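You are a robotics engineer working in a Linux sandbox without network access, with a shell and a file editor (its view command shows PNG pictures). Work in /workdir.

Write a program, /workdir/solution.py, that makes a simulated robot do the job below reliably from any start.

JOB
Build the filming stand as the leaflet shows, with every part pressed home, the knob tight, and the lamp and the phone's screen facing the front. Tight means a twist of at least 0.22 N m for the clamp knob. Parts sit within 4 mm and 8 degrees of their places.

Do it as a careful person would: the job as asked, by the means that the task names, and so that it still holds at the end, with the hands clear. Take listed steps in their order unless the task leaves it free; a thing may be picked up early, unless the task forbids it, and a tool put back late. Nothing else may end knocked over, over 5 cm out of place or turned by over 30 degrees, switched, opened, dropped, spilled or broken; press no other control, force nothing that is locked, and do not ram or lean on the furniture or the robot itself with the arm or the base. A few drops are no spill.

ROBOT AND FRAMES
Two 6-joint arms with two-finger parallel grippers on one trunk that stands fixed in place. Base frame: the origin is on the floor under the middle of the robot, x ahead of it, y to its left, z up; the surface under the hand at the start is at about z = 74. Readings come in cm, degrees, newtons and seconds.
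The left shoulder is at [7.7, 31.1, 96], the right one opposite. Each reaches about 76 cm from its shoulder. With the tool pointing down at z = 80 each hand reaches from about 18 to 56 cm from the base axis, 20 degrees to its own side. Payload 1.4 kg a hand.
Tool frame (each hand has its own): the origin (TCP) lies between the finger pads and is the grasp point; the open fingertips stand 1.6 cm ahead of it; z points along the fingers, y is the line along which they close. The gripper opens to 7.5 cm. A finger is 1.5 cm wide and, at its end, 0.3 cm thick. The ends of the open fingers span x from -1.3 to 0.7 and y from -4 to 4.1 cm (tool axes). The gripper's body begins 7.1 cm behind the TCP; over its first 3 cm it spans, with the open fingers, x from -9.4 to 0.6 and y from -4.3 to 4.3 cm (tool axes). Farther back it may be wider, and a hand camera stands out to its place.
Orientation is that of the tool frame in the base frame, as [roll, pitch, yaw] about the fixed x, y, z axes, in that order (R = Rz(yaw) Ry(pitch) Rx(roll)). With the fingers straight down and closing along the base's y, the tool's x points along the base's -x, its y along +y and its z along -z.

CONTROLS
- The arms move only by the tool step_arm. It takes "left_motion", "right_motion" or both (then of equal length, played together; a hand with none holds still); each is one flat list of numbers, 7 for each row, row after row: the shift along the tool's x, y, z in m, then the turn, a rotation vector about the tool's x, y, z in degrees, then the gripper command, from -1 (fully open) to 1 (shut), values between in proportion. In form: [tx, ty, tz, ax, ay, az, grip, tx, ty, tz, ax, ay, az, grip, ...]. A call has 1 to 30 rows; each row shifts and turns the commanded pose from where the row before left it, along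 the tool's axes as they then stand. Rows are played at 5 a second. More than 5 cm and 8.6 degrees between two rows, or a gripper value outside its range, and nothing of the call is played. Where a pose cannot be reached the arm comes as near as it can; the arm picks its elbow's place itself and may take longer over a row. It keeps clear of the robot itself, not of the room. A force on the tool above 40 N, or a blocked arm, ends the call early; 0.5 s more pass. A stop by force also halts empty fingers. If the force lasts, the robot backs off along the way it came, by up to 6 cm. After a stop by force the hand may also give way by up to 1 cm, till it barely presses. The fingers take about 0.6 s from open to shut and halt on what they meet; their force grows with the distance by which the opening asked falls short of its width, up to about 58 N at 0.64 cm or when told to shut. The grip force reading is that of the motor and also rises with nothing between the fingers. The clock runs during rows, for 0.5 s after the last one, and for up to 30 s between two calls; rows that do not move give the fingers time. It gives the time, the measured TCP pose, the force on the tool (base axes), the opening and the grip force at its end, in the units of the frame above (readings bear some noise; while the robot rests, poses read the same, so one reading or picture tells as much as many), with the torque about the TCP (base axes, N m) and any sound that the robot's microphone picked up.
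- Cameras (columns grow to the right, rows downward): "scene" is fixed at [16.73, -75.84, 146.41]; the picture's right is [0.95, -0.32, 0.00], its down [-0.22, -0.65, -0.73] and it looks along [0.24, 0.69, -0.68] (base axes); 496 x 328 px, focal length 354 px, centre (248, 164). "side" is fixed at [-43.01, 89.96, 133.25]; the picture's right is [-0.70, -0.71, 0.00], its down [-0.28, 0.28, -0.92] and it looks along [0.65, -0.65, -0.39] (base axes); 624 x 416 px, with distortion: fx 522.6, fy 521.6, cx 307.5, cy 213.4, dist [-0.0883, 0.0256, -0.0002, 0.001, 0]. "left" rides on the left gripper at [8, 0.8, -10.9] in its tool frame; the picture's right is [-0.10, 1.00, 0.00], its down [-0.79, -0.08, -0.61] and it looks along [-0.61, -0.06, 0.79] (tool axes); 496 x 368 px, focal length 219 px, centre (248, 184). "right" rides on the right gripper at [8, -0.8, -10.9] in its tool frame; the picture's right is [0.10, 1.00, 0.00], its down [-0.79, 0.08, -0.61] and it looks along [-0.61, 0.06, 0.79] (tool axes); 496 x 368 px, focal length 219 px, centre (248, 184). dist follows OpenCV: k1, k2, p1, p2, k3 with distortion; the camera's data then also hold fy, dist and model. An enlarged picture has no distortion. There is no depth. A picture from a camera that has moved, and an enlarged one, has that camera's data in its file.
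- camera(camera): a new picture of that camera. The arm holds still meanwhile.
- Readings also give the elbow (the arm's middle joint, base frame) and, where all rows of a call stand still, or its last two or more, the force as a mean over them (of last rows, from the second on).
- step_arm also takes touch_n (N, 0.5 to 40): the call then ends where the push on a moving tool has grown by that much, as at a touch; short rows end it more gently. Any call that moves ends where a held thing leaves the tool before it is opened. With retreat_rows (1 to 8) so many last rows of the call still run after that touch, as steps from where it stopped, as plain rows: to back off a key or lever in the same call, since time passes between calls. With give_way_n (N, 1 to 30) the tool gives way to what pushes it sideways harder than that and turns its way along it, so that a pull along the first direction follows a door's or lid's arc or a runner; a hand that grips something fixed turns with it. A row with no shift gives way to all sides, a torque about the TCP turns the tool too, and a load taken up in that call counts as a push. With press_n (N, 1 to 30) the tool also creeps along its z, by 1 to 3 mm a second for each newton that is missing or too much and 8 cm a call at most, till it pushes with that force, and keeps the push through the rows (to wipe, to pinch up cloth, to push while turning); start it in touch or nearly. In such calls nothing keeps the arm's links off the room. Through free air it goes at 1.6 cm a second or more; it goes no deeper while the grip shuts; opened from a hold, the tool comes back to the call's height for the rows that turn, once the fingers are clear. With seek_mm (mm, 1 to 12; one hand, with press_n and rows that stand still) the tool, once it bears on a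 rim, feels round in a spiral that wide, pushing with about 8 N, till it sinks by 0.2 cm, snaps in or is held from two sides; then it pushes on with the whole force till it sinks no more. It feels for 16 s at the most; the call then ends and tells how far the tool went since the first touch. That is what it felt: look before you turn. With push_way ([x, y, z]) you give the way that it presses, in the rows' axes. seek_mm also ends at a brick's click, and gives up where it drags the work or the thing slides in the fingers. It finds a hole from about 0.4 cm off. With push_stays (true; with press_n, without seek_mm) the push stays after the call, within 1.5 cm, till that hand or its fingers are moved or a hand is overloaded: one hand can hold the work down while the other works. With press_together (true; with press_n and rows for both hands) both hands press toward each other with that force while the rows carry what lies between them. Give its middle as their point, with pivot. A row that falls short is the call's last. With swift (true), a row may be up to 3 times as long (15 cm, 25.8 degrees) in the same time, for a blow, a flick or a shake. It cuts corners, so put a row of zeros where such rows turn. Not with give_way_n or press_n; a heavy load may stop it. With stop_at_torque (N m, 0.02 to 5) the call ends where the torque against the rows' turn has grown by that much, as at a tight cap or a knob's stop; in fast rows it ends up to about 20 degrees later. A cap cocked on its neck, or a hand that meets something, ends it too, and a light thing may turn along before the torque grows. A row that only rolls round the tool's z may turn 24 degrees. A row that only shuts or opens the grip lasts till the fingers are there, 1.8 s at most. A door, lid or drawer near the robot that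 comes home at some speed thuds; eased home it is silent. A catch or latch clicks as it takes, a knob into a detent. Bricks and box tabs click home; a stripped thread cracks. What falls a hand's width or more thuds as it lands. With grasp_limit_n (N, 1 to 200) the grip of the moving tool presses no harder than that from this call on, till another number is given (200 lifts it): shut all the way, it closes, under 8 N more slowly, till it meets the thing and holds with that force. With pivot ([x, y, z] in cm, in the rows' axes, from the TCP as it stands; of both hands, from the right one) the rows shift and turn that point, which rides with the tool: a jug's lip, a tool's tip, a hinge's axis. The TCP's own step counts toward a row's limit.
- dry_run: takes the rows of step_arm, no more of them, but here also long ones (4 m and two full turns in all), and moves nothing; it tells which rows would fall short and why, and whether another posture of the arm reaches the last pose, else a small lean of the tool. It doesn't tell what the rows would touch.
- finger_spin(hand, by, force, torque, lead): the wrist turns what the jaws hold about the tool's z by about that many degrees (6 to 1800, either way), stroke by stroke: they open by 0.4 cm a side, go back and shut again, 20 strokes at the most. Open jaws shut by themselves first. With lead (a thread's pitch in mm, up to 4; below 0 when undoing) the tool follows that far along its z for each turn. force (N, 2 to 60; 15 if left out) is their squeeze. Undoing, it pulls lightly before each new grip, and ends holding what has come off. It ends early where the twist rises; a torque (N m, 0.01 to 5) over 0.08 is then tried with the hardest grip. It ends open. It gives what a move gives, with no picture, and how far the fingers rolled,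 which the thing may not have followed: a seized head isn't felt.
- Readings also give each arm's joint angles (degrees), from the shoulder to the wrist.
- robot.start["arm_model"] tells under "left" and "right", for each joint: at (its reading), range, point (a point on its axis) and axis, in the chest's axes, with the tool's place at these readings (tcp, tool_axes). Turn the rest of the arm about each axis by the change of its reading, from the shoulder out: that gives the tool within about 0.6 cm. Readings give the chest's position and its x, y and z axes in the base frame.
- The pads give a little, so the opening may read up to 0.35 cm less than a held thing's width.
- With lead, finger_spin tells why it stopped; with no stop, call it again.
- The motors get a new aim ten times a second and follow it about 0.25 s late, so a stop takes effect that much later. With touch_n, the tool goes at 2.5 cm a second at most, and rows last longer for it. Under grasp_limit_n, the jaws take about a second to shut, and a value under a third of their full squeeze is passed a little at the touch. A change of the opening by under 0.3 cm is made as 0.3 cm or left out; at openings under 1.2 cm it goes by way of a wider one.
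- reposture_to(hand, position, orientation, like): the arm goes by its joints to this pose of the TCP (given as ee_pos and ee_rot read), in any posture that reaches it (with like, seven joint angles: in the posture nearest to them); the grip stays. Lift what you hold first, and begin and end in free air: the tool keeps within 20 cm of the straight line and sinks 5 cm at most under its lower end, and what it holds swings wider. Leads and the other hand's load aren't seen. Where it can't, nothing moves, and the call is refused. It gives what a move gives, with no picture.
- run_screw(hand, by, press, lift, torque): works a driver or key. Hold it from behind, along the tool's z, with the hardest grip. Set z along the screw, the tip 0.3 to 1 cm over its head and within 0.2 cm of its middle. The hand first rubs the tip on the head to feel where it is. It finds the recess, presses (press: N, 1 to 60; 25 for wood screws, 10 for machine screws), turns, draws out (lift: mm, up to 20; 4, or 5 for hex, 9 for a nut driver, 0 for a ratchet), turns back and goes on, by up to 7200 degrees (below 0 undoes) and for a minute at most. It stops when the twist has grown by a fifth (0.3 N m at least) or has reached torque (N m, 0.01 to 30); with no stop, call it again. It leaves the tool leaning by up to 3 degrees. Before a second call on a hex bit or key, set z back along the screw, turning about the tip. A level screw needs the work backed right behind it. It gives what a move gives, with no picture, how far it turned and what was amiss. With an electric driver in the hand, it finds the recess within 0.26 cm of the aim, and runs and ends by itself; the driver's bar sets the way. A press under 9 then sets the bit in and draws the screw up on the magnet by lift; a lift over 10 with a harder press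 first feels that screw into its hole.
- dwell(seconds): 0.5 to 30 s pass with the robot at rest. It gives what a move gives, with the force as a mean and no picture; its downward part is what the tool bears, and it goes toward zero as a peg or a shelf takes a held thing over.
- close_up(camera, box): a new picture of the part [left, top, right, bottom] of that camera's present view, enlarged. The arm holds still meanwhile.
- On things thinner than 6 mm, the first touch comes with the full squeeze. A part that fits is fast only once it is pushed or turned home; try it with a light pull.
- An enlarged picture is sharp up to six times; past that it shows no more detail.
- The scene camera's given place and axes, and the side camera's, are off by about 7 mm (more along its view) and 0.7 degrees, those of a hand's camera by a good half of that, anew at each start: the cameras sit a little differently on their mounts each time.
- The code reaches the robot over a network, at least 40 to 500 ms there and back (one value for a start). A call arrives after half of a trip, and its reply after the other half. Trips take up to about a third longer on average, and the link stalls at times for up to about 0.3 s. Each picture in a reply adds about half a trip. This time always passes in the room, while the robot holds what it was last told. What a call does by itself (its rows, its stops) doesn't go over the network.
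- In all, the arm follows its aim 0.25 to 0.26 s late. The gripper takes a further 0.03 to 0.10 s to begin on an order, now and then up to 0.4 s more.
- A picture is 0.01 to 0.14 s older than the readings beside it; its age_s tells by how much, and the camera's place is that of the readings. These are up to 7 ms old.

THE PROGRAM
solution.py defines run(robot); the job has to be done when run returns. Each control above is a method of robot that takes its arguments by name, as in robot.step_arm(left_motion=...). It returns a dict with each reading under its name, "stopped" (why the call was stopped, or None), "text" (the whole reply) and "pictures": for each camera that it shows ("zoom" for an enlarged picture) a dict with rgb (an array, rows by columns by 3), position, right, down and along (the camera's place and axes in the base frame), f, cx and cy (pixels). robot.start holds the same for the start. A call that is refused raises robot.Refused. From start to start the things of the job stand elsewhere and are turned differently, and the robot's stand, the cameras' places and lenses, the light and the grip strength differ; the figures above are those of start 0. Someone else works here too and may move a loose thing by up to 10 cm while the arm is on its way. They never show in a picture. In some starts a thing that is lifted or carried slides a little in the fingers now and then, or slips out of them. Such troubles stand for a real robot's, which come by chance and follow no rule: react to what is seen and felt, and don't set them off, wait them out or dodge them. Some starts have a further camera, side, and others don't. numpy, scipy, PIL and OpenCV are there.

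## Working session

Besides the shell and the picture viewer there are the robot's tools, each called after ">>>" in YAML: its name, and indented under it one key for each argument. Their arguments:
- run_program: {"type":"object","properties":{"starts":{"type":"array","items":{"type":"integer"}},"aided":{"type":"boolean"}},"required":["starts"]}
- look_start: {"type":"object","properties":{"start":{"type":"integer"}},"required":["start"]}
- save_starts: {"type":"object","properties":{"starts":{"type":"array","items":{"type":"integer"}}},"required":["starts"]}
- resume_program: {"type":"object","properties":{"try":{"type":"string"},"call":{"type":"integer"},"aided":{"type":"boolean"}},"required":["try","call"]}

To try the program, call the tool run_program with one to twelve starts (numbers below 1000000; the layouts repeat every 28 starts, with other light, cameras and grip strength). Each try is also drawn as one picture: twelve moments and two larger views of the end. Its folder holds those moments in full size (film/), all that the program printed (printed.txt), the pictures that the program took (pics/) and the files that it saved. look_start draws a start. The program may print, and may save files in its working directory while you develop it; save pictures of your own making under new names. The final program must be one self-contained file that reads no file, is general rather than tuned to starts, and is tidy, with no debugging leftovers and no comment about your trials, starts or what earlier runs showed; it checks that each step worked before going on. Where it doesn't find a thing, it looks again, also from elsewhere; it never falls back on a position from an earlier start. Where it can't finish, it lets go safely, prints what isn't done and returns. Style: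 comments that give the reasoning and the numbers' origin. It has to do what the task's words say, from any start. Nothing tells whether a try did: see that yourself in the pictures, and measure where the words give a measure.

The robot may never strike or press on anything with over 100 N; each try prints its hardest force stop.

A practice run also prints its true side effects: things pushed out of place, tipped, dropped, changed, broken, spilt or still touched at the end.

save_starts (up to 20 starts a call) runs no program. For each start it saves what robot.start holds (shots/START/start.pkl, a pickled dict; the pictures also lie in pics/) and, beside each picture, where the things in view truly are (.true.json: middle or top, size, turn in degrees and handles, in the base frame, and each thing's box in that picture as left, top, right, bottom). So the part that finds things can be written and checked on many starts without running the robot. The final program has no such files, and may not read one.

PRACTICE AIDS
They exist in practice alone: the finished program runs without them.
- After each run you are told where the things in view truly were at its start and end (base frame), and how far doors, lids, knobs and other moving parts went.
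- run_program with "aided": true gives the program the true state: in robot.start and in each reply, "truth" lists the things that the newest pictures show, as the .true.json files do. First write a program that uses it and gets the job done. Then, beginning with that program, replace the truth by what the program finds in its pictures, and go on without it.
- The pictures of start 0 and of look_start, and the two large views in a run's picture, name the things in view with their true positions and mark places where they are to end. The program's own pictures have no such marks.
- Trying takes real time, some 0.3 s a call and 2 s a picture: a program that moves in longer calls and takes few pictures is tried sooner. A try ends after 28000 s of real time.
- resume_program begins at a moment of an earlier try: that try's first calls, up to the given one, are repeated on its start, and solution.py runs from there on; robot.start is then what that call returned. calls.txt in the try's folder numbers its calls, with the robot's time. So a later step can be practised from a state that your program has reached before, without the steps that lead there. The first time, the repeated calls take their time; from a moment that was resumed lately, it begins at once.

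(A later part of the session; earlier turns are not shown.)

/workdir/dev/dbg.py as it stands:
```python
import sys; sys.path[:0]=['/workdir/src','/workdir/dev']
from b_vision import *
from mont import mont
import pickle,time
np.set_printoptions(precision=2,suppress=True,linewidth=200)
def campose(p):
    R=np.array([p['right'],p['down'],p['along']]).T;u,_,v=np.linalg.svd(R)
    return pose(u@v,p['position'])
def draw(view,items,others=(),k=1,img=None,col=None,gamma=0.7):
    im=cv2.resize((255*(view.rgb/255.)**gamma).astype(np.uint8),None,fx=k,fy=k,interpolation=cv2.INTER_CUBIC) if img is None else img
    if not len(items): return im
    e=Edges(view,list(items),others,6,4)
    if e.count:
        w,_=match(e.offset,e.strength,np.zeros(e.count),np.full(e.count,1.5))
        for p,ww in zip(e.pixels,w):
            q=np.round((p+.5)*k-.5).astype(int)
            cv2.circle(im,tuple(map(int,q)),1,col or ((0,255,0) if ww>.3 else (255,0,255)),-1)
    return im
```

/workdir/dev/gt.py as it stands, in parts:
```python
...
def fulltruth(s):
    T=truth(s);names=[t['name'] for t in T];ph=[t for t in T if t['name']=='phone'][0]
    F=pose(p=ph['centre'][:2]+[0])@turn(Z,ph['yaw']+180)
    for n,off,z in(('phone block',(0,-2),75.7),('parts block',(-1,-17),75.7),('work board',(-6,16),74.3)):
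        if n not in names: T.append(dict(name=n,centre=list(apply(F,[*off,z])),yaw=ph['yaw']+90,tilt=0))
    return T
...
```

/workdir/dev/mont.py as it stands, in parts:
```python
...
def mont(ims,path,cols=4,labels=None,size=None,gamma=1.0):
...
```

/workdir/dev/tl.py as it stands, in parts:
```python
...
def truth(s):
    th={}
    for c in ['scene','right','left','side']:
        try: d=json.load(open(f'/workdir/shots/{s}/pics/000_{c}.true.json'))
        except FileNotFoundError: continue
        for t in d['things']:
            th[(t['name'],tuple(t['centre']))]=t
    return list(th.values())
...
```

```bash
cd /workdir; cat src/h_plan.py solution.py dev/exp.py dev/harness.py dev/offline.py
```

```text
from g_bench import *

# --------------------------------------------------------------------------------------
# Choosing a grasp that serves both where a thing lies and where it is to go. Costs are
# plain numbers: about 1 for an easy grasp, infinite for one that is blocked or out of reach.
# --------------------------------------------------------------------------------------
BACK = 3.5  # the hand comes in and leaves along its fingers from this far


class Grasps:
    """All tool poses in a thing's frame at which only the pads touch it."""

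    def __init__(self, kind):
        found = []
        for (middle, axis, width, cost), way, angle in itertools.product(kind.grips, (1, -1), np.arange(0, 360, 3.75)):
            G = shift(*middle) @ swing(Y, way * axis) @ turn(Y, angle) @ shift(z=-PAD)
            points = apply(G @ np.array([shift(z=z) for z in (0.2, -1, -2.5)]), hand_points(width + 0.3))
            if (kind.body.distance(points) - HAND[:, 3]).min() > 0:
                found.append((G, width, cost))
        self.poses, self.widths, self.costs = (np.array(column) for column in zip(*found))
        # twins[s, i]: the grasp that grasp i becomes when the thing is turned by its symmetry s.
        tree = cKDTree(self.poses.reshape(-1, 16))
        self.twins = np.array([tree.query((S @ self.poses).reshape(-1, 16))[1] for S in kind.symmetries])


grasps = functools.lru_cache(None)(Grasps)


class Goal:
    """A pose in a parent frame, reached from above.

    The thing enters its parent depth above the pose, after passing over a stud of some height.
    It may be let go up to short above the pose.
    """

    def __init__(self, parent, local, depth=0.0, short=0.0, stud=0.0):
        self.parent, self.local, self.depth, self.short, self.rise = parent, local, depth, short, depth + stud + 1.2

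    @property
    def T(self):
        return self.parent.T @ self.local


class Plan:
    """One carry: the arm, its grasp, the opening to come in with, and the goal with the thing's turn there."""

    def __init__(self, cost, arm, grasp, width, opening, goal, symmetry, short):
        self.cost, self.arm, self.grasp, self.width, self.opening = cost, arm, grasp, width, opening
        self.goal, self.symmetry, self.short = goal, symmetry, short

    @property
    def T(self):
        return self.goal.T @ self.symmetry


def strain(arm, tools, rise):
    """The cost of working at each tool pose: more near the joints' limits, and more aslant."""
    room = np.min([leeway(arm.joints(T, True)) for T in (tools, tools @ shift(z=-BACK), shift(z=rise) @ tools)], 0)
    slant = np.degrees(np.arccos(np.clip(-tools[..., 2, 2], -1, 1)))
    return np.where((room > 2) & (slant < 100), 5 / np.maximum(room, 2) + (slant / 40) ** 2, np.inf)


class Planner:
    def __init__(self, bench):
        self.bench, self.arms = bench, list(bench.arms.values())

    def crowding(self, stations, obstacles):
        """The cost of the hand's nearness to things over some stations (tool poses, openings)."""
        gap = np.full(len(stations[0][0]), 4.0)
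        for tools, openings in stations:
            left = np.flatnonzero(gap > 0.05)
            gap[left] = np.minimum(gap[left], self.bench.hand_gaps(tools[left], openings[left], obstacles))
        return np.where(gap > 0.05, 0.25 / (np.abs(gap) + 0.1), np.inf)

    def reach(self, kind, T, rise, obstacles, among):
        """For each arm and grasp, the cost of the posture with the thing at T."""
        G = grasps(kind)
        costs = np.full((2, len(G.poses)), np.inf)
        for cost, arm in zip(costs, self.arms):
            cost[among] = strain(arm, T @ G.poses[among], rise)
            left = np.flatnonzero(np.isfinite(cost))
            frames = arm.frames(arm.joints(T @ G.poses[left], True))
            cost[left[self.bench.arm_gaps(arm, frames, obstacles, False) < 1]] = np.inf
        return costs

    def picking(self, kind, T, obstacles, among=slice(None)):
        """Costs of taking a thing up at T, by arm and grasp, and for each grasp the opening to come in with."""
        G = grasps(kind)
        costs = self.reach(kind, T, 2.5, obstacles, among) + G.costs
        left = np.flatnonzero(np.isfinite(costs).any(0))
        tools, widths, spares = T @ G.poses[left], G.widths[left], np.array([1.2, 0.55])
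        options = [0.3 / spare + self.crowding([(tools, widths)] + [(tools @ shift(z=-back), np.minimum(widths + 2 * spare, WIDEST))
                                                                    for back in (0, 1.5, BACK)], obstacles) for spare in spares]
        costs[:, left] += np.min(options, 0)
        openings = G.widths.copy()
        openings[left] = np.minimum(widths + 2 * spares[np.argmin(options, 0)], WIDEST)
        return costs, openings

    def placing(self, kind, goal, obstacles, among=slice(None)):
        """Costs of setting a thing down, and for each grasp how far short of its place it must be let go."""
        G, rise = grasps(kind), goal.rise
        costs = self.reach(kind, goal.T, rise, obstacles, among)
        left = np.flatnonzero(np.isfinite(costs).any(0))
        extra, shorts = np.full(len(G.poses), np.inf), np.zeros(len(G.poses))
        for short in np.linspace(0, goal.short, 1 + math.ceil(goal.short)):
            tools, widths = shift(z=short) @ goal.T @ G.poses[left], G.widths[left]
            stations = [(tools @ shift(z=-back), widths + 0.9) for back in (0, 1.5, BACK)]
            stations += [(shift(z=z) @ tools, widths) for z in np.linspace(0, rise - short, 2 + int(rise / 2.5))]
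            extra[left], shorts[left] = short + self.crowding(stations, obstacles), short
            left = left[np.isinf(extra[left])]
        return costs + extra, shorts

    def join(self, kind, picking, placing, goal):
        """The cheapest carry with one grasp at both ends, or None."""
        G = grasps(kind)
        total = picking[0][:, None] + placing[0][:, G.twins]
        a, s, i = np.unravel_index(total.argmin(), total.shape)
        if np.isfinite(total[a, s, i]):
            return Plan(total[a, s, i], self.arms[a], G.poses[i], G.widths[i], picking[1][i], goal, kind.symmetries[s],
                        placing[1][G.twins[s, i]])

    def spots(self, kind, rest, obstacles):
        """Free places on the board for a thing in one of its rests, at any turn."""
        board = self.bench.board
        radius = np.linalg.norm(apply(rest, kind.body.corners)[:, :2], axis=1).max()
        grid = apply(board.T, [(x, y, 0.6) for x in np.arange(-41 + radius, 41.1 - radius, 2.5)
                               for y in np.linspace(-16.7 + radius, 16.7 - radius, 12)])
        standing = [(shape, T) for shape, T in obstacles if shape is not WORK_BOARD.body]
        gaps = self.bench.gaps(grid[:, None] + np.outer((1, 6, 11), Z), np.full(3, radius), standing + self.bench.reserved, False)
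        order = np.argsort(-gaps + 0.02 * np.linalg.norm(grid[:, :2] - (38, 0), axis=1))
        chosen = []
        for point in grid[order[gaps[order] > 0.8]]:
            if all(norm(point - other) > 4.5 for other in chosen):
                chosen.append(point)
        return np.array([shift(*point) @ turn(Z, yaw) @ rest for point in chosen[:45]
                         for yaw in np.arange(0, 360, 20) + RANDOM.uniform(0, 20)]).reshape(-1, 4, 4)

    def by_way_of_spot(self, thing, picking, onward, obstacles):
        """The best first carry to a free spot. onward: by arm and grasp, what the rest costs from there."""
        kind, G, options = thing.kind, grasps(thing.kind), []
        for rest in kind.steady:
            level = self.crowding([(shift(z=TABLE) @ rest @ G.poses, np.minimum(G.widths + 1.1, WIDEST))], [])
            poses = self.spots(kind, rest, obstacles)
            total, among = np.zeros(len(poses)), []
            for costs in (picking[0] + level, onward + level):
                least = np.full(len(poses), np.inf)
                for arm, cost in zip(self.arms, costs):
                    order = np.argsort(cost)[:np.isfinite(cost).sum()]
                    for i in np.r_[order[:6], order[6::1 + len(order) // 10]]:
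                        least = np.minimum(least, cost[i] + strain(arm, poses @ G.poses[i], 2.5))
                        among.append(i)
                total += least
            options += [(cost, T, np.unique(among)) for cost, T in zip(total, poses) if np.isfinite(cost)]
        best = None
        for count, (cost, T, among) in enumerate(sorted(options, key=lambda option: option[0])[:150]):
            if best and (count > 12 or cost > best.cost):
                break
            goal = Goal(self.bench.room, T)
            plan = self.join(kind, picking, self.placing(kind, goal, obstacles, among), goal)
            if plan:
                plan.cost += (self.picking(kind, T, obstacles, among)[0] + onward).min()
                best = plan if plan.cost < (best.cost if best else np.inf) else best
        return best

    def carry(self, thing, goal):
        """The next carry toward a goal: straight there, or first to a spot from where that goes better."""
        kind, obstacles = thing.kind, self.bench.obstacles(thing)
        picking, placing = self.picking(kind, thing.T, obstacles), self.placing(kind, goal, obstacles)
        plan = self.join(kind, picking, placing, goal)
        onward = placing[0][:, grasps(kind).twins].min(1)
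        # A second carry is worth it only where it saves more than the cost of an awkward one.
        if plan is None or plan.cost > onward.min() + 6:
            detour = self.by_way_of_spot(thing, picking, onward, obstacles)
            plan = detour if detour and (plan is None or detour.cost + 1 < plan.cost) else plan
        return plan


def leaflet(base, placed):
    """The leaflet's steps in their order: each part's kind and its goal. placed: the parts already on."""
    yield REMOTE, Goal(base, shift(*FRAME, 1.2), 0.6, 0.5)
    yield COLUMN, Goal(base, shift(*SOCKET, 1.2), 2.2)
    column = placed[COLUMN]
    for k, (kind, direction) in enumerate(((SHORT_ARM, 180), (LONG_ARM, 0), (MEDIUM_ARM, -90))):
        # The column has a collar up to 2.6 cm, a shaft up to 13.8 and a stud of 1.8; sleeves are 1.8 cm high, hubs 2.
        z, squared = 2.6 + 3.8 * k, nearest(column, base.T)
        yield SLEEVE, Goal(column, squared @ shift(z=z), 13.8 - z, max(0, 9 - z), 1.8)
        yield kind, Goal(column, squared @ shift(z=z + 1.8) @ turn(Z, direction), 12.0 - z, max(0, 7 - z), 1.8)
    yield KNOB, Goal(column, shift(z=14.0), 1.6)
    for kind, arm, length in ((MICROPHONE, SHORT_ARM, 7.5), (LAMP, LONG_ARM, 11.5), (CRADLE, MEDIUM_ARM, 8.0)):
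        facing = 90 * round(heading((inv(placed[arm].T) @ base.T)[:, 0]) / 90)
        yield kind, Goal(placed[arm], shift(length, 0, 0.6) @ turn(Z, facing), 1.4)
    yield WINDSCREEN, Goal(placed[MICROPHONE], shift(z=2.8), 3.3)
    yield PHONE, Goal(placed[CRADLE], nearest(placed[CRADLE], base.T) @ shift(z=1.75), 1.65)


def nearest(thing, T):
    """The symmetry of a thing that turns it most like a pose."""
    return min(thing.kind.symmetries, key=lambda S: apart(thing.T @ S, T)[1])
import sys; sys.path[:0]=['/workdir/src','/workdir/dev']
from exp import *
def pull(b,th,g,plan,N=6):
    arm=plan.arm;q=arm.q;z=arm.T[2,3]
    arm.play([arm.rest(q,(0,0,f)) for f in np.linspace(0,N,6)]+[arm.rest(q,(0,0,N))]*2);dz=arm.T[2,3]-z;F=arm.reply[arm.side+'_mean force']
    b.picture(arm.side);log('  PULL',N,'rose',round(dz,2),F,truth_of(b.robot,th));arm.play([arm.rest(q,(0,0,-3))]*3)
def push(b,th,g,plan,N):
    arm=plan.arm;q=arm.q;T=arm.T
    arm.play([arm.rest(q,(0,0,-f)) for f in np.linspace(0,N,8)]+[arm.rest(q,(0,0,-N))]*3);F=arm.reply[arm.side+'_mean force']
    b.picture(arm.side);log('  PUSH',N,'moved',between(T,arm.T)*DEG,F,truth_of(b.robot,th));arm.play([arm.rest(q)]*2)
    return arm.heard
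def run(robot):
  try:
    robot,b=start(robot,int(os.getcwd().split('start')[-1]));pl=Planner(b)
    base,remote,col=get(b,BASE)[0],get(b,REMOTE)[0],get(b,COLUMN)[0]
    for arm in b.arms.values():
        for th in (base,col):
            T=view_pose(b,arm,th.middle,26)
            if T is not None: b.go(arm,T);look(b,arm,th)
        b.park(arm)
    placed={};done=[]
    for k,(kind,g) in enumerate(itertools.islice(leaflet(base,placed),8)):
        th=min([t for t in get(b,kind) if t not in done],key=lambda t:norm(t.middle-[32,35,75]))
        plan=fetch(b,pl,th,g);tool=hover(b,th,plan,g,[base] if k<2 else [col],g.depth);arm=plan.arm;arm.heard=[]
        state(b,th,g,plan,'hover')
        arm.line(tool(g.depth-.8),.08);state(b,th,g,plan,'entered')
        if (inv(g.T)@th.T)[2,3]>g.depth-.15: seek(arm,6,5);state(b,th,g,plan,'seek');arm.resync()
        while (z:=(inv(g.T)@th.T)[2,3])>plan.short+.3:
            arm.line(shift(z=-min(3,z-plan.short+.1))@arm.T,.2);state(b,th,g,plan,'down')
            if z-(inv(g.T)@th.T)[2,3]<.1: break
        b.picture(arm.side);log(truth_of(robot,th))
        if plan.short<1:
            for N in (4,8,13,18,24,30):
                if push(b,th,g,plan,N): break
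            pull(b,th,g,plan,4)
        release(b,th,plan,g.parent);th.reset(g.parent,g.local@plan.symmetry,spread(.05,.05,.2,1,1,2));look(b,arm,th);state(b,th,g,plan,'released')
        placed[kind]=th;done.append(th);save((b,placed,done),robot,kind.name)
  except Exception: log(traceback.format_exc())
from harness import *
def corners(th): return apply(th.T,th.kind.shape.corners)
def look(b,arm,*things,points=None,margin=1.0):
    v=b.picture(arm.side,np.vstack([corners(t) for t in things]) if points is None else points,margin)
    for t in things:
        if len(getattr(t,'cands',[0]))>1: disambiguate(b,t,v)
    return [b.observe(v,t) for t in things]
def start(robot,n):
    robot=Proxy(robot);patch();b=Bench(robot);from_truth(b,n)
    for a in b.arms.values():
        f=b.calibrate_eye(a);log('eye',a.side,round(f.support,2),b.belief.x[a.eye.slot]*DEG)
    for a in b.arms.values(): b.park(a)
    return robot,b
def get(b,kind): return [t for t in b.things if t.kind is kind]
def view_pose(b,arm,p,far=22):
    d=p-foot(arm.side);best=None
    for tilt in (0,10,20,30,40):
        T=shift(*p)@turn(Z,heading(d))@turn(Y,180-tilt);cam=arm.mount
        T=T@shift(*-apply(cam,[0,-2,far]))
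        if leeway(arm.joints(T))>3: return T
def pick(b,th,plan,lift=3):
    arm=plan.arm;b.park(b.other(arm));arm.opening=plan.opening
    log('PICK',th.name,arm.side,'cost',round(plan.cost,2),'grasp',plan.grasp[:3,3],plan.grasp[:3,2],'short',plan.short,'q',arm.joints(th.T@plan.grasp),'t',b.robot.last['t'])
    b.go(arm,th.T@plan.grasp@shift(z=-BACK))
    look(b,arm,th)
    T=th.T@plan.grasp;R=turned(T)
    arm.line(T@shift(z=-2));arm.settle(T@shift(z=-2),T[:3,3],R@spread(.2,.15,.4,2,2,2)@R.T)
    arm.line(T,.3);arm.settle(T,T[:3,3],R@spread(.15,.12,.12,2,2,2)@R.T)
    arm.grip(0,th.kind.squeeze);log('  width',arm.width,'want',plan.width,'force',arm.reply[arm.side+'_gripper_force'])
    th.hand_to(arm);L=th.local
    want=inv(plan.grasp);axis=L[:3,:3]@want[1,:3];mid=apply(L,apply(plan.grasp,[0,0,PAD]))
    th.reset(arm,shift(y=-mid[1])@about(mid,swing(axis,Y))@L,spread(.15,.05,.15,1,2,1));arm.load=th
    f0=arm.reply[arm.side+'_ft_force']
    arm.line(shift(z=lift)@arm.T,.3);log('  lifted',arm.T[:3,3]-T[:3,3],f0,arm.reply[arm.side+'_ft_force'])
    look(b,arm,th);log('  in hand',between(want,th.local)*DEG)
def hover(b,th,plan,goal,targets,mouth,gap=.4):
    """mouth: height above the seat at which it meets its mate"""
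    arm=plan.arm
    def tool(z): return shift(z=z)@goal.T@plan.symmetry@inv(th.local)
    log('PLACE',th.name,'q',arm.joints(tool(0)),'t',b.robot.last['t'])
    b.go(arm,tool(goal.rise+.5))
    v=b.picture(arm.side)
    for t in targets: b.observe(v,t)
    arm.settle(tool(goal.rise),goal.T[:3,3]+goal.rise*Z,spread(.2,.2,.4,2,2,2));arm.line(tool(mouth+1.0),.2)
    p=(shift(z=mouth)@goal.T)[:3,3]
    look(b,arm,th,*targets,points=p+np.array([[0,0,2.5],[0,0,-1.5]]),margin=2.5)
    arm.line(tool(mouth+gap),.2)
    arm.settle(tool(mouth+gap),p,spread(.05,.05,.2,1,1,1))
    look(b,arm,th,*targets,points=p+np.array([[0,0,2.5],[0,0,-1.5]]),margin=2.5)
    arm.settle(tool(mouth+gap),p,spread(.05,.05,.2,1,1,1))
    return tool
def state(b,th,goal,plan,tag):
    arm=plan.arm
    log(' ',tag,'off',between(goal.T@plan.symmetry,th.T)*DEG,'F',arm.reply[arm.side+'_ft_force'],'lag',None if arm.aim is None else arm.aim-arm.q,'t',b.robot.last['t'])
def seek(arm,press,mm=None,n=3):
    k={'seek_mm':mm} if mm else {}
    arm.play([arm.rest(arm.q)]*n,press_n=press,push_way=(-arm.T[2,:3]).tolist(),**k)
def release(b,th,plan,parent):
    arm=plan.arm;th.hand_to(parent);arm.load=None
    arm.grip(plan.width+1.0);th.loosen(spread(.1,.1,.1,1,1,1))
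    arm.line(arm.T@shift(z=-BACK));look(b,arm,th)

def put(b,th,plan):
    arm=plan.arm
    def tool(z): return shift(z=z)@plan.T@inv(th.local)
    b.go(arm,tool(2));arm.line(tool(-.2),.15);log('  put',between(plan.T,th.T)*DEG);release(b,th,plan,b.room)
def fetch(b,pl,th,goal):
    while True:
        plan=pl.carry(th,goal);pick(b,th,plan)
        if plan.goal is goal: return plan
        put(b,th,plan)
from offline import *
import traceback
LOG=open('log.txt','w')
def log(*a): print(*a,file=LOG,flush=True)
DEG=np.array([1,1,1,57.3,57.3,57.3])
class Proxy:
    def __init__(s,r): s._r=r;s.start=r.start;s.Refused=r.Refused;s.n=0;s.last=r.start;s.truth=r.start.get('truth');s.verbose=False
    def __getattr__(s,name):
        f=getattr(s._r,name)
        def call(**k):
            s.n+=1
            try: r=f(**k)
            except s.Refused as e: log('  REFUSED',name,str(e)[:300]);raise
            if r.get('truth'): s.truth=r['truth']
            if 't' in r: s.last=r
            known=('t','stopped','text','pictures','truth','chest position','chest axes')
            extra={a:b for a,b in r.items() if a not in known and not any(a.endswith(e) for e in('_ee_pos','_ee_rot','_ft_force','_ft_torque','_width','_gripper_force','_joint angles','_elbow','_mean force',"z of",'of its own'))}
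            if r.get('stopped') or extra or s.verbose: log(f'  [{s.n} t={r.get("t")}]',name,{a:b for a,b in k.items() if 'motion' not in a},'stopped:',r.get('stopped'),extra)
            return r
        return call
def from_truth(bench,n):
    T=fulltruth(n%28);things={}
    for t in T:
        k=NAMES[t['name']];C=candidates(t)
        th=bench.add(k,C[0],spread(.1,.1,.05,.5,.5,1));th.cands=C;th.truthname=t['name']
    return bench.things
def disambiguate(bench,th,view):
    if len(th.cands)==1: return
    view.camera=view.eye.T
    others=[(t.kind.shape,t.T) for t in bench.things if t is not th and t.kind is not WORK_BOARD]
    F=[fit([view],[(th.kind.shape,np.eye(4))],C,spread(.5,.5,.3,2,2,3),others) for C in th.cands]
    i=int(np.argmax([f.support for f in F]));log('  cands',th.name,[round(f.support,2) for f in F])
    th.reset(bench.room,th.cands[i],spread(.1,.1,.1,1,1,2))
    if F[i].support>.4: th.cands=[th.cands[i]]
def truth_of(robot,th):
    c=[t for t in robot.truth or [] if NAMES.get(t['name']) is th.kind]
    if not c: return None
    t=min(c,key=lambda t:norm(t['centre']-th.middle))
    return f"true {t['centre']} yaw {t['yaw']} tilt {t['tilt']} est-true {th.middle-t['centre']}"
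COUNT=[0]
def patch():
    obs=Bench.observe
    def observe(self,view,thing,*a,**k):
        T0=thing.T;f=obs(self,view,thing,*a,**k)
        if not hasattr(view,'img'): view.img=None;COUNT[0]+=1;view.no=COUNT[0]
        view.camera=view.eye.T
        view.img=draw(view,[(thing.kind.shape,thing.T if f.support>=.35 else f.T)],[(t.kind.shape,t.T) for t in self.things if t is not thing and t.kind is not WORK_BOARD],img=view.img)
        cv2.imwrite(f'o{view.no:03d}.jpg',view.img[...,::-1])
        log(f'  o{view.no} [{self.robot.n}] {thing.name} sup {f.support:.2f} n {f.count} d {between(T0,f.T)*DEG}',truth_of(self.robot,thing) or '')
        return f
    Bench.observe=observe
    st=Arm.settle
    def settle(self,T,point,allowed,*a,**k):
        e0=lever(point-self.T[:3,3])@between(self.T,T);n=self.robot.n;r=st(self,T,point,allowed,*a,**k)
        log(f'  settle {self.robot.n-n} calls: {e0*DEG} -> {lever(point-self.T[:3,3])@between(self.T,T)*DEG}');return r
    Arm.settle=settle
import os,json,d_parts
KINDS={k.name:k for k in vars(d_parts).values() if isinstance(k,Kind)}
def save(obj,robot,tag=''):
    class Pk(pickle.Pickler):
        def persistent_id(s,o):
            if isinstance(o,Kind): return ('kind',o.name)
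            if isinstance(o,Proxy): return ('robot',0)
    with open(f'cp{robot.n}.pkl','wb') as f: Pk(f).dump((obj,robot.n,robot.truth,robot.last,COUNT[0]))
    log('CHECKPOINT',robot.n,tag)
def resumed(robot):
    """state saved by an earlier try, if this is a resumed one"""
    if 'arm_model' in robot.start: return None
    folder,n=open('/workdir/resume.txt').read().split();robot=Proxy(robot)
    class Un(pickle.Unpickler):
        def persistent_load(s,p): return KINDS[p[1]] if p[0]=='kind' else robot
    obj,robot.n,robot.truth,robot.last,COUNT[0]=Un(open(f'/workdir/runs/{folder}/cp{n}.pkl','rb')).load();patch()
    return robot,obj
from dbg import *
from h_plan import *
from gt import fulltruth
NAMES={'stand base':BASE,'spacer sleeve':SLEEVE,'short stand arm':SHORT_ARM,'long stand arm':LONG_ARM,'medium stand arm':MEDIUM_ARM,'shutter remote':REMOTE,'square column':COLUMN,'clamp knob':KNOB,'microphone':MICROPHONE,'foam windscreen':WINDSCREEN,'video lamp':LAMP,'phone cradle':CRADLE,'phone':PHONE,'phone block':PHONE_BLOCK,'parts block':PARTS_BLOCK,'work board':WORK_BOARD}
def candidates(t):
    k=NAMES[t['name']];c=pose(p=t['centre']);m=pose(p=-k.shape.middle)
    extra={'medium stand arm':-90,'short stand arm':180}.get(t['name'],0)
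    if t['tilt']<1: return [c@turn(Z,t['yaw']+extra)@m]
    if t['tilt']<20: return [c@turn(Z,t['yaw'])@turn(a,t['tilt'])@turn(Z,extra)@m for a in (X,-X,Y,-Y)]
    return [c@turn(Z,t['yaw']+j*90)@turn(Y,t['tilt'])@turn(Z,r)@m for j in range(4) for r in ((90,270) if k in(LAMP,CRADLE) else (0,))]
class Fake:
    class Refused(Exception): pass
    def __init__(s,n): s.start=pickle.load(open(f'/workdir/shots/{n}/start.pkl','rb'))
def scene(n):
    b=Bench(Fake(n))
    for t in fulltruth(n):
        k=NAMES[t['name']];th=b.add(k,candidates(t)[0],spread(.1,.1,.05,.5,.5,1));th.t=t
    return b
def get(b,kind): return [t for t in b.things if t.kind is kind]
COL={'black':(20,20,20),'dark':(70,70,70),'white':(255,255,255),'red':(220,30,30),'blue':(30,80,220),'yellow':(240,200,0),'metal':(170,200,210),'light':(235,235,200),'purple':(130,40,190),'orange':(255,120,0),'wood':(190,140,80),'mat':(150,150,150),'led':(255,255,150),'hole':(0,0,0)}
def topview(b,k=3.0,extra=()):
    im=np.full((int(72*k),int(130*k),3),205,np.uint8)
    px=lambda p:np.c_[(65-p[:,1])*k,(80-p[:,0])*k].round().astype(np.int32)
    S=[(apply(t.T,s.corners),COL[s.colour]) for t in b.things for s in t.kind.shape.solids]+[(s.corners,(90,90,110)) for s in TRUNK.solids]
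    for c,col in sorted(S,key=lambda e:e[0][:,2].max()): cv2.fillConvexPoly(im,cv2.convexHull(px(c)),col)
    for shape,T in extra:
        for s in shape.solids: cv2.polylines(im,[cv2.convexHull(px(apply(T,s.corners)))],True,(0,160,0))
    for y in(30,-30): cv2.circle(im,tuple(map(int,px(np.array([[6,y]]))[0])),int(42*k),(180,180,220))
    return im
```

```bash
cd /workdir; cat dev/gt.py dev/tl.py dev/dbg.py dev/mont.py dev/simjob.py dev/sites2.py; ls runs v pics shots/7 shots/7/pics; cat lg py
```

```text
from dimfit import *
from parts0 import P,fingers
from tl import truth
from k0 import readpose
S={n:Shape(f(p),0.12 if n not in('work board',) else .5) for n,(f,p) in P.items()}
def tpose(t,flip=0):
    T=pose(p=t['centre'])@turn(Z,t['yaw'])
    if flip<2: T=T@turn(X,t['tilt']*(1-2*flip))
    else: T=T@turn(Z,0)@turn(Y,t['tilt']*(5-2*flip))
    if t['name']=='medium stand arm': T=T@turn(Z,-90)
    if t['name']=='short stand arm': T=T@turn(Z,180)
    return T@pose(p=-S[t['name']].middle)
def fulltruth(s):
    T=truth(s);names=[t['name'] for t in T];ph=[t for t in T if t['name']=='phone'][0]
    F=pose(p=ph['centre'][:2]+[0])@turn(Z,ph['yaw']+180)
    for n,off,z in(('phone block',(0,-2),75.7),('parts block',(-1,-17),75.7),('work board',(-6,16),74.3)):
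        if n not in names: T.append(dict(name=n,centre=list(apply(F,[*off,z])),yaw=ph['yaw']+90,tilt=0))
    return T
cov_m=spread(.4,.3,.5,.3,.3,.3)
def mount(view,h,w):
    C=camintool(h);v=View(view,C)
    f=fit([v],[(Shape(fingers(w)),np.eye(4))],np.eye(4),cov_m)
    return inv(f.T)@C
def covers(M,w):
    return [(Shape(fingers(w+0)+box(10.4,max(8.8,w+5),-9.5,-5.6,'black',(-4.3,0))+box(6,6,-20,-9,'black',(-4.4,0)),1),inv(M))]
def localise(pic,cam,cv,items,cov):
    """true camera pose"""
    v=View(pic,cam,cv);piv=pose(p=apply(cam,[0,-4,20]))
    f=fit([v],[(s,inv(piv)@T) for s,T in items],piv,cov,rounds=4)
    D=f.T@inv(piv)
    return inv(D)@cam,f
import json,glob,sys
def truth(s):
    th={}
    for c in ['scene','right','left','side']:
        try: d=json.load(open(f'/workdir/shots/{s}/pics/000_{c}.true.json'))
        except FileNotFoundError: continue
        for t in d['things']:
            th[(t['name'],tuple(t['centre']))]=t
    return list(th.values())
if __name__=='__main__':
  for s in map(int,sys.argv[1:]):
    print('start',s)
    for t in sorted(truth(s),key=lambda t:t['name']):
        print('  ',{k:v for k,v in t.items() if k!='box'})
import sys; sys.path[:0]=['/workdir/src','/workdir/dev']
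from b_vision import *
from mont import mont
import pickle,time
np.set_printoptions(precision=2,suppress=True,linewidth=200)
def campose(p):
    R=np.array([p['right'],p['down'],p['along']]).T;u,_,v=np.linalg.svd(R)
    return pose(u@v,p['position'])
def draw(view,items,others=(),k=1,img=None,col=None,gamma=0.7):
    im=cv2.resize((255*(view.rgb/255.)**gamma).astype(np.uint8),None,fx=k,fy=k,interpolation=cv2.INTER_CUBIC) if img is None else img
    if not len(items): return im
    e=Edges(view,list(items),others,6,4)
    if e.count:
        w,_=match(e.offset,e.strength,np.zeros(e.count),np.full(e.count,1.5))
        for p,ww in zip(e.pixels,w):
            q=np.round((p+.5)*k-.5).astype(int)
            cv2.circle(im,tuple(map(int,q)),1,col or ((0,255,0) if ww>.3 else (255,0,255)),-1)
    return im
import cv2,numpy as np
def mont(ims,path,cols=4,labels=None,size=None,gamma=1.0):
    out=[]
    for k,i in enumerate(ims):
        i=i.copy()
        if size: i=cv2.resize(i,size,interpolation=cv2.INTER_AREA if size[0]<i.shape[1] else cv2.INTER_CUBIC)
        if gamma!=1: i=(255*(i/255.)**gamma).astype(np.uint8)
        i=np.ascontiguousarray(i[...,::-1])
        if labels: cv2.putText(i,str(labels[k]),(3,14),0,0.5,(0,255,255),1)
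        out.append(i)
    while len(out)%cols: out.append(out[0]*0)
    cv2.imwrite(path,np.vstack([np.hstack(out[i:i+cols]) for i in range(0,len(out),cols)]))
from offline import *
sl=lambda T:round(math.degrees(math.acos(-T[2,2])))
def why(b,pl,th,goal):
    o=b.obstacles(th);f=lambda c:np.isfinite(c).sum(1)
    return 'reach',f(pl.reach(th.kind,th.T,2.5,[],slice(None))),'pick alone',f(pl.picking(th.kind,th.T,[(b.board.kind.body,b.board.T)])[0]),'pick',f(pl.picking(th.kind,th.T,o)[0]),'place',f(pl.placing(th.kind,goal,o)[0])
def run(n,site=None):
    b=scene(n);pl=Planner(b);base=get(b,BASE)[0];placed={};done=[]
    for kind,goal in leaflet(base,placed):
        th=[t for t in get(b,kind) if t not in done][0]
        for k in range(3):
            t0=time.time();p=pl.carry(th,goal)
            if not p: print(f'  {kind.name:15} NONE at {th.middle[:2]} up {th.T[:3,2]} {time.time()-t0:.1f}s',why(b,pl,th,goal));break
            print(f'  {kind.name:15} {"->" if p.goal is goal else "via"} {p.arm.side:5} cost {p.cost:.1f} slant {sl(th.T@p.grasp)} {sl(p.T@p.grasp)} short {p.short:.1f} at {th.middle[:2].round()} to {p.T[:2,3].round()} {time.time()-t0:.1f}s')
            if p.goal is goal: break
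            th.reset(b.room,p.T,np.eye(6))
        th.reset(goal.parent,goal.local,np.eye(6));placed[kind]=th;done.append(th)
if __name__=='__main__':
    for n in sys.argv[1:]: print(n);run(int(n))
from offline import *
sets=pickle.load(open('dev/sets.pkl','rb'))
sets=[s for i,s in enumerate(sets) if i not in(0,4)]
def strain(side,tools,rise):
    room=np.min([leeway(inverse(T,side)) for T in (tools,tools@shift(z=-3),shift(z=rise)@tools)],0)
    slant=np.degrees(np.arccos(np.clip(-tools[...,2,2],-1,1)))
    return np.where(room>2,5/np.maximum(room,1.5)+(slant/40)**2,99)
print([s[0] for s in sets])
for edge in (17.5,23.5,28.5,33.5):
    R=[]
    for yaw in range(0,360,15):
        Rz=turn(Z,yaw);ext=apply(Rz,BASE.body.corners)[:,0].min()
        for dx in (-1.5,2,6,10,14):
            for y in (-18,-12,-6,0,6,12,18):
                T=shift(edge+dx-ext,y,BOARD)@Rz
                if T[0,3]>48: continue
                c=np.array([[(cs+strain(side,T@tools,rise)).min() for side in SIDES] for _,tools,cs,rise in sets])
                R.append((np.minimum(c.min(1),20).sum()+.1*np.minimum(c.max(1),10).sum(),T[0,3],y,yaw,c))
    R.sort(key=lambda r:r[0]);print('edge',edge)
    seen=set()
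    for r in R:
        if r[3] in seen: continue
        seen.add(r[3])
        if len(seen)<=7 or r[3]==270: print(f'{r[0]:.0f} x{r[1]:.0f} y{r[2]} yaw{r[3]}',' '.join('/'.join('-' if v>50 else f'{v:.0f}' for v in p) for p in r[4]))
pics:

runs:
003_start0
004_start0
005_start0
005_start1
005_start2
006_start15
006_start2
006_start4
007_start6
008_start12
008_start19
008_start7
009_start12
010_start12
011_start12
012_start7
013_start7
014_start7
015_start7
016_start7
017_start7
018_start7

shots/7:
pics
start.pkl

shots/7/pics:
000_left.json
000_left.png
000_left.true.json
000_right.json
000_right.png
000_right.true.json
000_scene.json
000_scene.png
000_scene.true.json
000_side.json
000_side.png
000_side.true.json

v:
a.png
all0.png
all12.png
all24.png
b.png
c.png
s0_left.png
s0_right.png
s0_scene.png
z12a.png
z12b.png
z19a.png
z19b.png
#!/bin/bash
cd /workdir; d=$(ls -d runs/* | grep "${2:-start}" | tail -1); echo $d; grep -v "${3:-zzzz}" $d/log.txt | tail -n ${1:-80} | cut -c1-${4:-260}
#!/bin/bash
cd /workdir; OMP_NUM_THREADS=1 OPENBLAS_NUM_THREADS=1 PYTHONPATH=$PYTHONPATH:/workdir/dev:/workdir/src:/workdir exec python3 "$@"
```

View /workdir/start0/pics/000_scene.png

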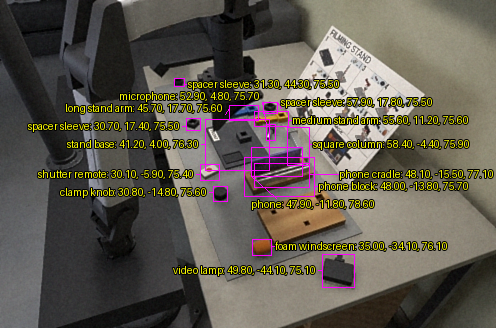

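```bash
cd /workdir; ./py - <<'E'
from offline import *
for n in range(28):
    T=fulltruth(n)
    g=lambda s:[t for t in T if t['name']==s][0]
    b=g('stand base');w=g('work board');c=g('square column');l=g('video lamp');cr=g('phone cradle');p=g('phone')
    print(n,'base',b['centre'][:2],b['yaw'],'board',np.round(w['centre'][:2]),'| col',c['centre'][:2],'lamp',l['centre'][:2],l['tilt'],'cradle',cr['centre'][:2],cr['tilt'],'phone',p['centre'][:2])
print(truth(0)[0]) if 0 else None
E
cat shots/7/pics/000_scene.true.json | head -c 2500; ls runs/018_start7 runs/018_start7/film | head -50
```

```text
0 base [41.2, 4.0] -88.0 board [41.  4.] | col [58.4, -4.4] lamp [49.8, -44.1] 91 cradle [48.1, -15.5] 0 phone [47.9, -11.8]
1 base [52.9, 4.0] 3.0 board [50.  1.] | col [40.9, -36.8] lamp [56.8, -41.6] 98 cradle [49.6, -9.0] 90 phone [56.7, -14.9]
2 base [55.2, 7.8] 165.0 board [46. 10.] | col [58.9, -15.5] lamp [53.5, -32.6] 99 cradle [52.0, -9.9] 0 phone [52.1, -6.1]
3 base [51.7, 9.6] 90.0 board [50.  3.] | col [54.6, -5.4] lamp [55.2, -39.9] 99 cradle [30.6, -16.1] 90 phone [56.7, -12.7]
4 base [46.5, 10.4] 5.0 board [53.  6.] | col [57.9, -18.2] lamp [66.4, -39.9] 91 cradle [59.4, -13.3] 0 phone [59.4, -9.5]
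5 base [59.0, 1.7] 95.0 board [46.  1.] | col [39.5, -42.8] lamp [51.0, -35.0] 0 cradle [58.4, -42.6] 73 phone [52.0, -15.0]
6 base [57.1, 3.6] -13.0 board [50.  7.] | col [44.4, -16.7] lamp [60.3, -34.8] 97 cradle [56.6, -12.5] 0 phone [56.6, -8.7]
7 base [35.5, 3.3] -88.0 board [35.  3.] | col [50.2, -3.6] lamp [43.9, -40.4] 82 cradle [19.7, -8.8] 90 phone [42.0, -12.5]
8 base [44.6, 5.6] -91.0 board [45.  6.] | col [26.8, -29.9] lamp [49.2, -30.5] 0 cradle [50.4, -14.3] 0 phone [50.4, -10.5]
9 base [47.2, 1.1] 21.0 board [51.  1.] | col [51.4, -42.4] lamp [55.6, -35.0] 0 cradle [69.0, -18.0] 103 phone [56.8, -15.0]
10 base [46.0, 1.0] -90.0 board [46.  1.] | col [64.8, -14.9] lamp [51.0, -35.0] 0 cradle [55.4, -41.8] 97 phone [52.0, -15.0]
11 base [36.0, -9.0] -90.0 board [36. -9.] | col [55.0, -42.5] lamp [39.7, -51.4] 98 cradle [54.7, -26.5] 72 phone [42.0, -25.0]
12 base [52.1, 2.2] -87.0 board [42.  4.] | col [31.4, -23.1] lamp [48.3, -32.1] 0 cradle [48.5, -15.9] 0 phone [48.4, -12.1]
13 base [40.8, -1.8] -89.0 board [41. -2.] | col [53.8, -8.4] lamp [51.0, -44.0] 92 cradle [27.8, -5.6] 90 phone [46.9, -17.7]
14 base [45.3, -2.7] -90.0 board [45. -3.] | col [63.0, -12.1] lamp [50.4, -46.9] 88 cradle [51.3, -22.5] 0 phone [51.3, -18.7]
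15 base [47.3, 4.3] 1.0 board [46.  1.] | col [65.7, -23.6] lamp [51.0, -35.0] 0 cradle [40.8, -7.5] 90 phone [52.0, -15.0]
16 base [53.0, 4.8] 93.0 board [45.  6.] | col [31.0, -33.6] lamp [50.0, -29.9] 0 cradle [51.1, -13.7] 0 phone [51.1, -9.9]
17 base [53.2, 11.4] 126.0 board [50.  8.] | col [32.8, -27.9] lamp [54.2, -37.6] 85 cradle [55.5, -12.1] 0 phone [55.6, -8.3]
18 base [46.1, 2.2] -92.0 board [46.  2.] | col [55.5, -38.2] lamp [47.6, -40.1] 95 cradle [52.1, -21.4] 90 phone [51.5, -14.0]
19 base [28.6, -8.3] -177.0 board [35. -6.] | col [36.1, -30.6] lamp [43.0, -52.0] 91 cradle [52.7, -32.6] 90 phone [41.3, -21.5]
20 base [47.7, -13.2] -87.0 board [ 47. -16.] | col [39.1, -38.9] lamp [44.2, -61.8] 91 cradle [64.2, -39.3] 90 phone [53.3, -32.0]
21 base [52.8, 3.8] 74.0 board [51.  4.] | col [68.4, 0.6] lamp [58.2, -40.2] 88 cradle [56.5, -21.1] 90 phone [57.5, -12.2]
22 base [46.0, -15.7] -168.0 board [ 45. -12.] | col [61.6, -19.6] lamp [50.0, -57.9] 91 cradle [51.0, -31.4] 0 phone [51.0, -27.6]
23 base [49.9, 12.0] 16.0 board [45.  6.] | col [63.6, -5.2] lamp [49.8, -30.3] 0 cradle [51.1, -14.1] 0 phone [51.1, -10.3]
24 base [46.2, -3.3] -90.0 board [46. -3.] | col [32.5, -30.0] lamp [49.5, -47.3] 88 cradle [57.1, -27.6] 90 phone [52.3, -19.3]
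25 base [45.4, -7.8] 178.0 board [46. -3.] | col [29.1, -26.1] lamp [49.7, -38.8] 0 cradle [42.9, 6.9] 90 phone [51.1, -18.8]
26 base [52.5, -1.1] -178.0 board [50.  2.] | col [50.1, -39.5] lamp [54.5, -22.6] 64 cradle [55.7, -18.1] 0 phone [55.8, -14.4]
27 base [45.5, -5.3] -174.0 board [ 45. -11.] | col [61.7, -18.4] lamp [54.7, -58.4] 91 cradle [50.8, -31.2] 0 phone [50.9, -27.4]
{"time_s": 0.0, "things": [{"name": "stand base", "centre": [35.5, 3.3, 76.3], "size": [20.0, 14.0, 3.4], "yaw": -88.0, "tilt": 0, "foot_top_z": [74.6, 78.0], "box": [227, 125, 300, 180]}, {"name": "spacer sleeve", "centre": [31.8, 41.6, 75.5], "size": [3.2, 3.2, 1.8], "yaw": 15.0, "tilt": 0, "foot_top_z": [74.6, 76.4], "box": [296, 79, 306, 89]}, {"name": "short stand arm", "centre": [54.9, 30.7, 75.4], "size": [10.4, 3.4, 2.0], "yaw": 179.0, "tilt": 4, "foot_top_z": [74.0, 76.8], "box": [340, 107, 376, 128]}, {"name": "spacer sleeve", "centre": [22.4, 3.0, 75.5], "size": [3.2, 3.2, 1.8], "yaw": 106.0, "tilt": 0, "foot_top_z": [74.6, 76.4], "box": [217, 132, 230, 145]}, {"name": "long stand arm", "centre": [42.9, 26.0, 75.6], "size": [14.4, 3.4, 2.0], "yaw": -119.0, "tilt": 0, "foot_top_z": [74.6, 76.6], "box": [296, 103, 337, 127]}, {"name": "spacer sleeve", "centre": [20.2, 40.6, 75.5], "size": [3.2, 3.2, 1.8], "yaw": 51.0, "tilt": 0, "foot_top_z": [74.6, 76.4], "box": [264, 72, 276, 83]}, {"name": "medium stand arm", "centre": [23.7, 12.1, 75.6], "size": [3.4, 10.9, 2.0], "yaw": 14.0, "tilt": 0, "foot_top_z": [74.6, 76.6], "box": [234, 109, 251, 136]}, {"name": "phone", "centre": [42.0, -12.5, 78.6], "size": [14.8, 0.9, 7.1], "yaw": -178.0, "tilt": 0, "foot_top_z": [75.1, 82.2], "box": [234, 168, 292, 204]}, {"name": "shutter remote", "centre": [20.1, -30.5, 75.4], "size": [3.0, 4.8, 1.6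], "yaw": -45.0, "tilt": 0, "foot_top_z": [74.6, 76.2], "box": [135, 208, 158, 225]}, {"name": "square column", "centre": [50.2, -3.6, 75.9], "size": [3.2, 3.2, 15.6], "yaw": -73.0, "tilt": 93, "foot_top_z": [73.9, 77.9], "box": [300, 158, 313, 207]}, {"name": "clamp knob", "centre": [28.9, -13.2, 75.6], "size": [3.6, 3.6, 2.0], "yaw": -134.0, "tilt": 0, "foot_top_z": [74.6, 76.6], "box": [208, 173, 222, 188]}, {"name": "microphone", "centre": [50.1, -36.4, 75.7], "size": [2.2, 2.2, 6.1], "yaw": 175.0, "tilt": 95, "foot_top_z": [74.3, 77.0], "box": [234, 278, 262, 299]}, {"name": "foam windscreen", "centre": [32.8, -47.6, 75.5], "size": [3.1, 3.1, 4.0], "yaw": 96.0, "tilt": 89, "foot_top_z": [73.3, 77.8], "box": [131, 288, 155, 309]}, {"name": "video lamp", "centre": [43.9, -40.4, 75.4], "size": [6.4, 2.2, 6.6], "yaw": 179.0, "tilt": 82, "foot_top_z": [73.8, 76.9], "box": [194, 270, 233, 309]}, {"name": "phone cradle", "centre": [19.7, -8.8, 75.5], "size": [15.6, 1.8, 3.4], "yaw": 79.0, "tilt": 90, "foot_top_z": [74.6, 76.4], "box": [173, 143, 218, 181]}, {"name": "phonruns/018_start7:
calls.txt
cp70.pkl
film
film.png
log.txt
o001.jpg
o002.jpg
o003.jpg
o004.jpg
o005.jpg
o006.jpg
o007.jpg
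o008.jpg
o009.jpg
o010.jpg
o011.jpg
pics
printed.txt
solution.py

runs/018_start7/film:
00_0s.png
01_5s.png
02_22s.png
03_27s.png
04_41s.png
05_46s.png
06_61s.png
07_67s.png
08_78s.png
09_85s.png
10_97s.png
11_101s.png
```

View /workdir/v/a.png

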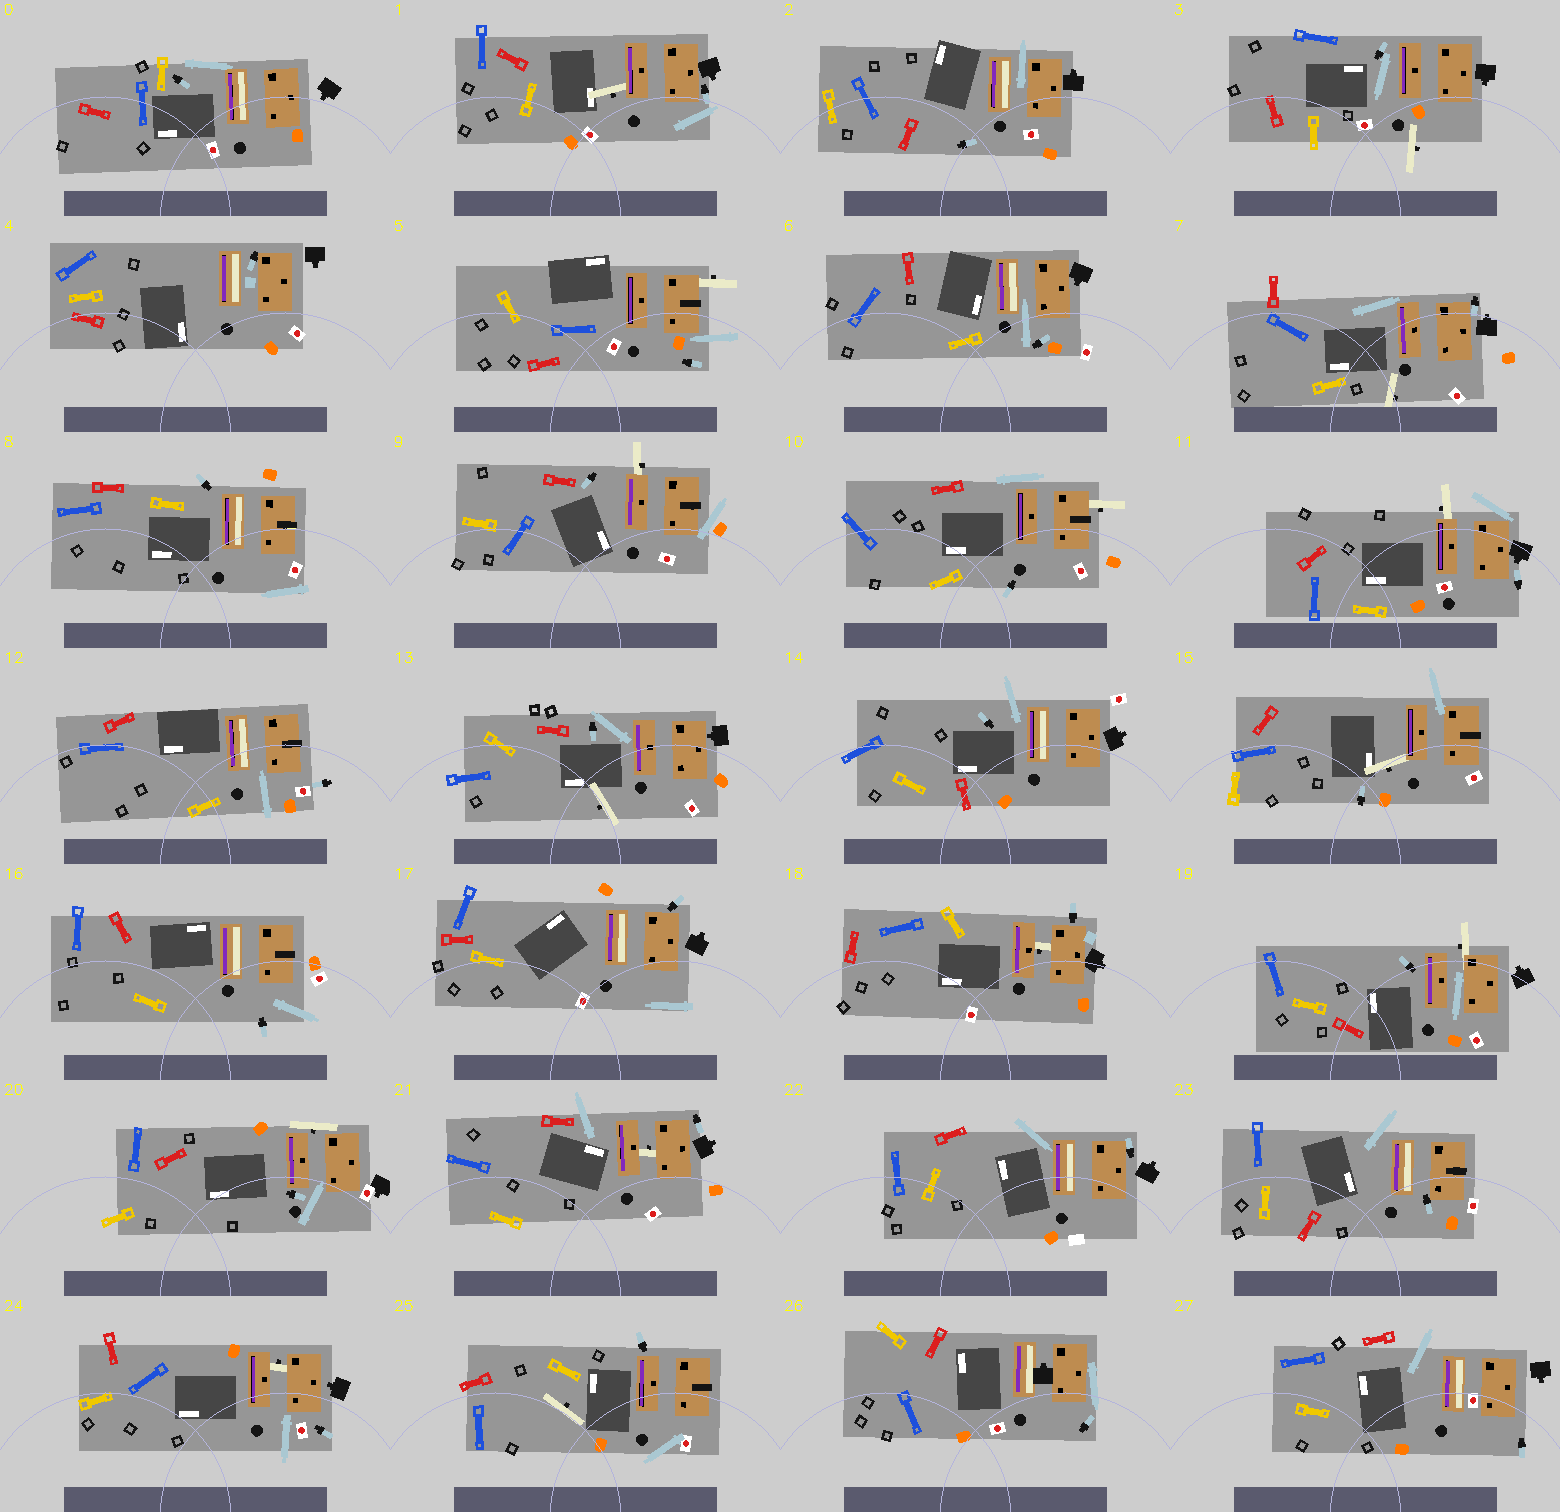

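```bash
cd /workdir; for d in runs/003_start0 runs/004_start0 runs/005_start0 runs/005_start1; do echo $d; ls $d/pics | head -30 | tr '\n' ' '; echo; done; grep -o '"[a-z_]*":' shots/*/pics/000_scene.true.json | cut -d: -f2 | sort | uniq -c
```

```text
runs/003_start0
000_left.json 000_left.png 000_right.json 000_right.png 000_scene.json 000_scene.png 000_side.json 000_side.png 001_zoom.json 001_zoom.png 002_zoom.json 002_zoom.png 003_zoom.json 003_zoom.png 004_zoom.json 004_zoom.png 
runs/004_start0
000_left.json 000_left.png 000_right.json 000_right.png 000_scene.json 000_scene.png 000_side.json 000_side.png 009_right.json 009_right.png 010_zoom.json 010_zoom.png 011_zoom.json 011_zoom.png 
runs/005_start0
000_left.json 000_left.png 000_right.json 000_right.png 000_scene.json 000_scene.png 000_side.json 000_side.png 
runs/005_start1
000_left.json 000_left.png 000_right.json 000_right.png 000_scene.json 000_scene.png 000_side.json 000_side.png 
    438 "box"
    448 "centre"
    448 "foot_top_z"
    448 "name"
    448 "size"
     28 "things"
    448 "tilt"
     28 "time_s"
    448 "yaw"
```

```bash
cd /workdir; ./py - <<'E'
import cv2,numpy as np
from mont import mont
ims=[cv2.imread(f)[...,::-1] for f in ['runs/004_start0/pics/009_right.png','runs/004_start0/pics/010_zoom.png','runs/004_start0/pics/011_zoom.png']]
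mont(ims,'v/a.png',3,size=(744,552))
E
```

```text
(no output)
```

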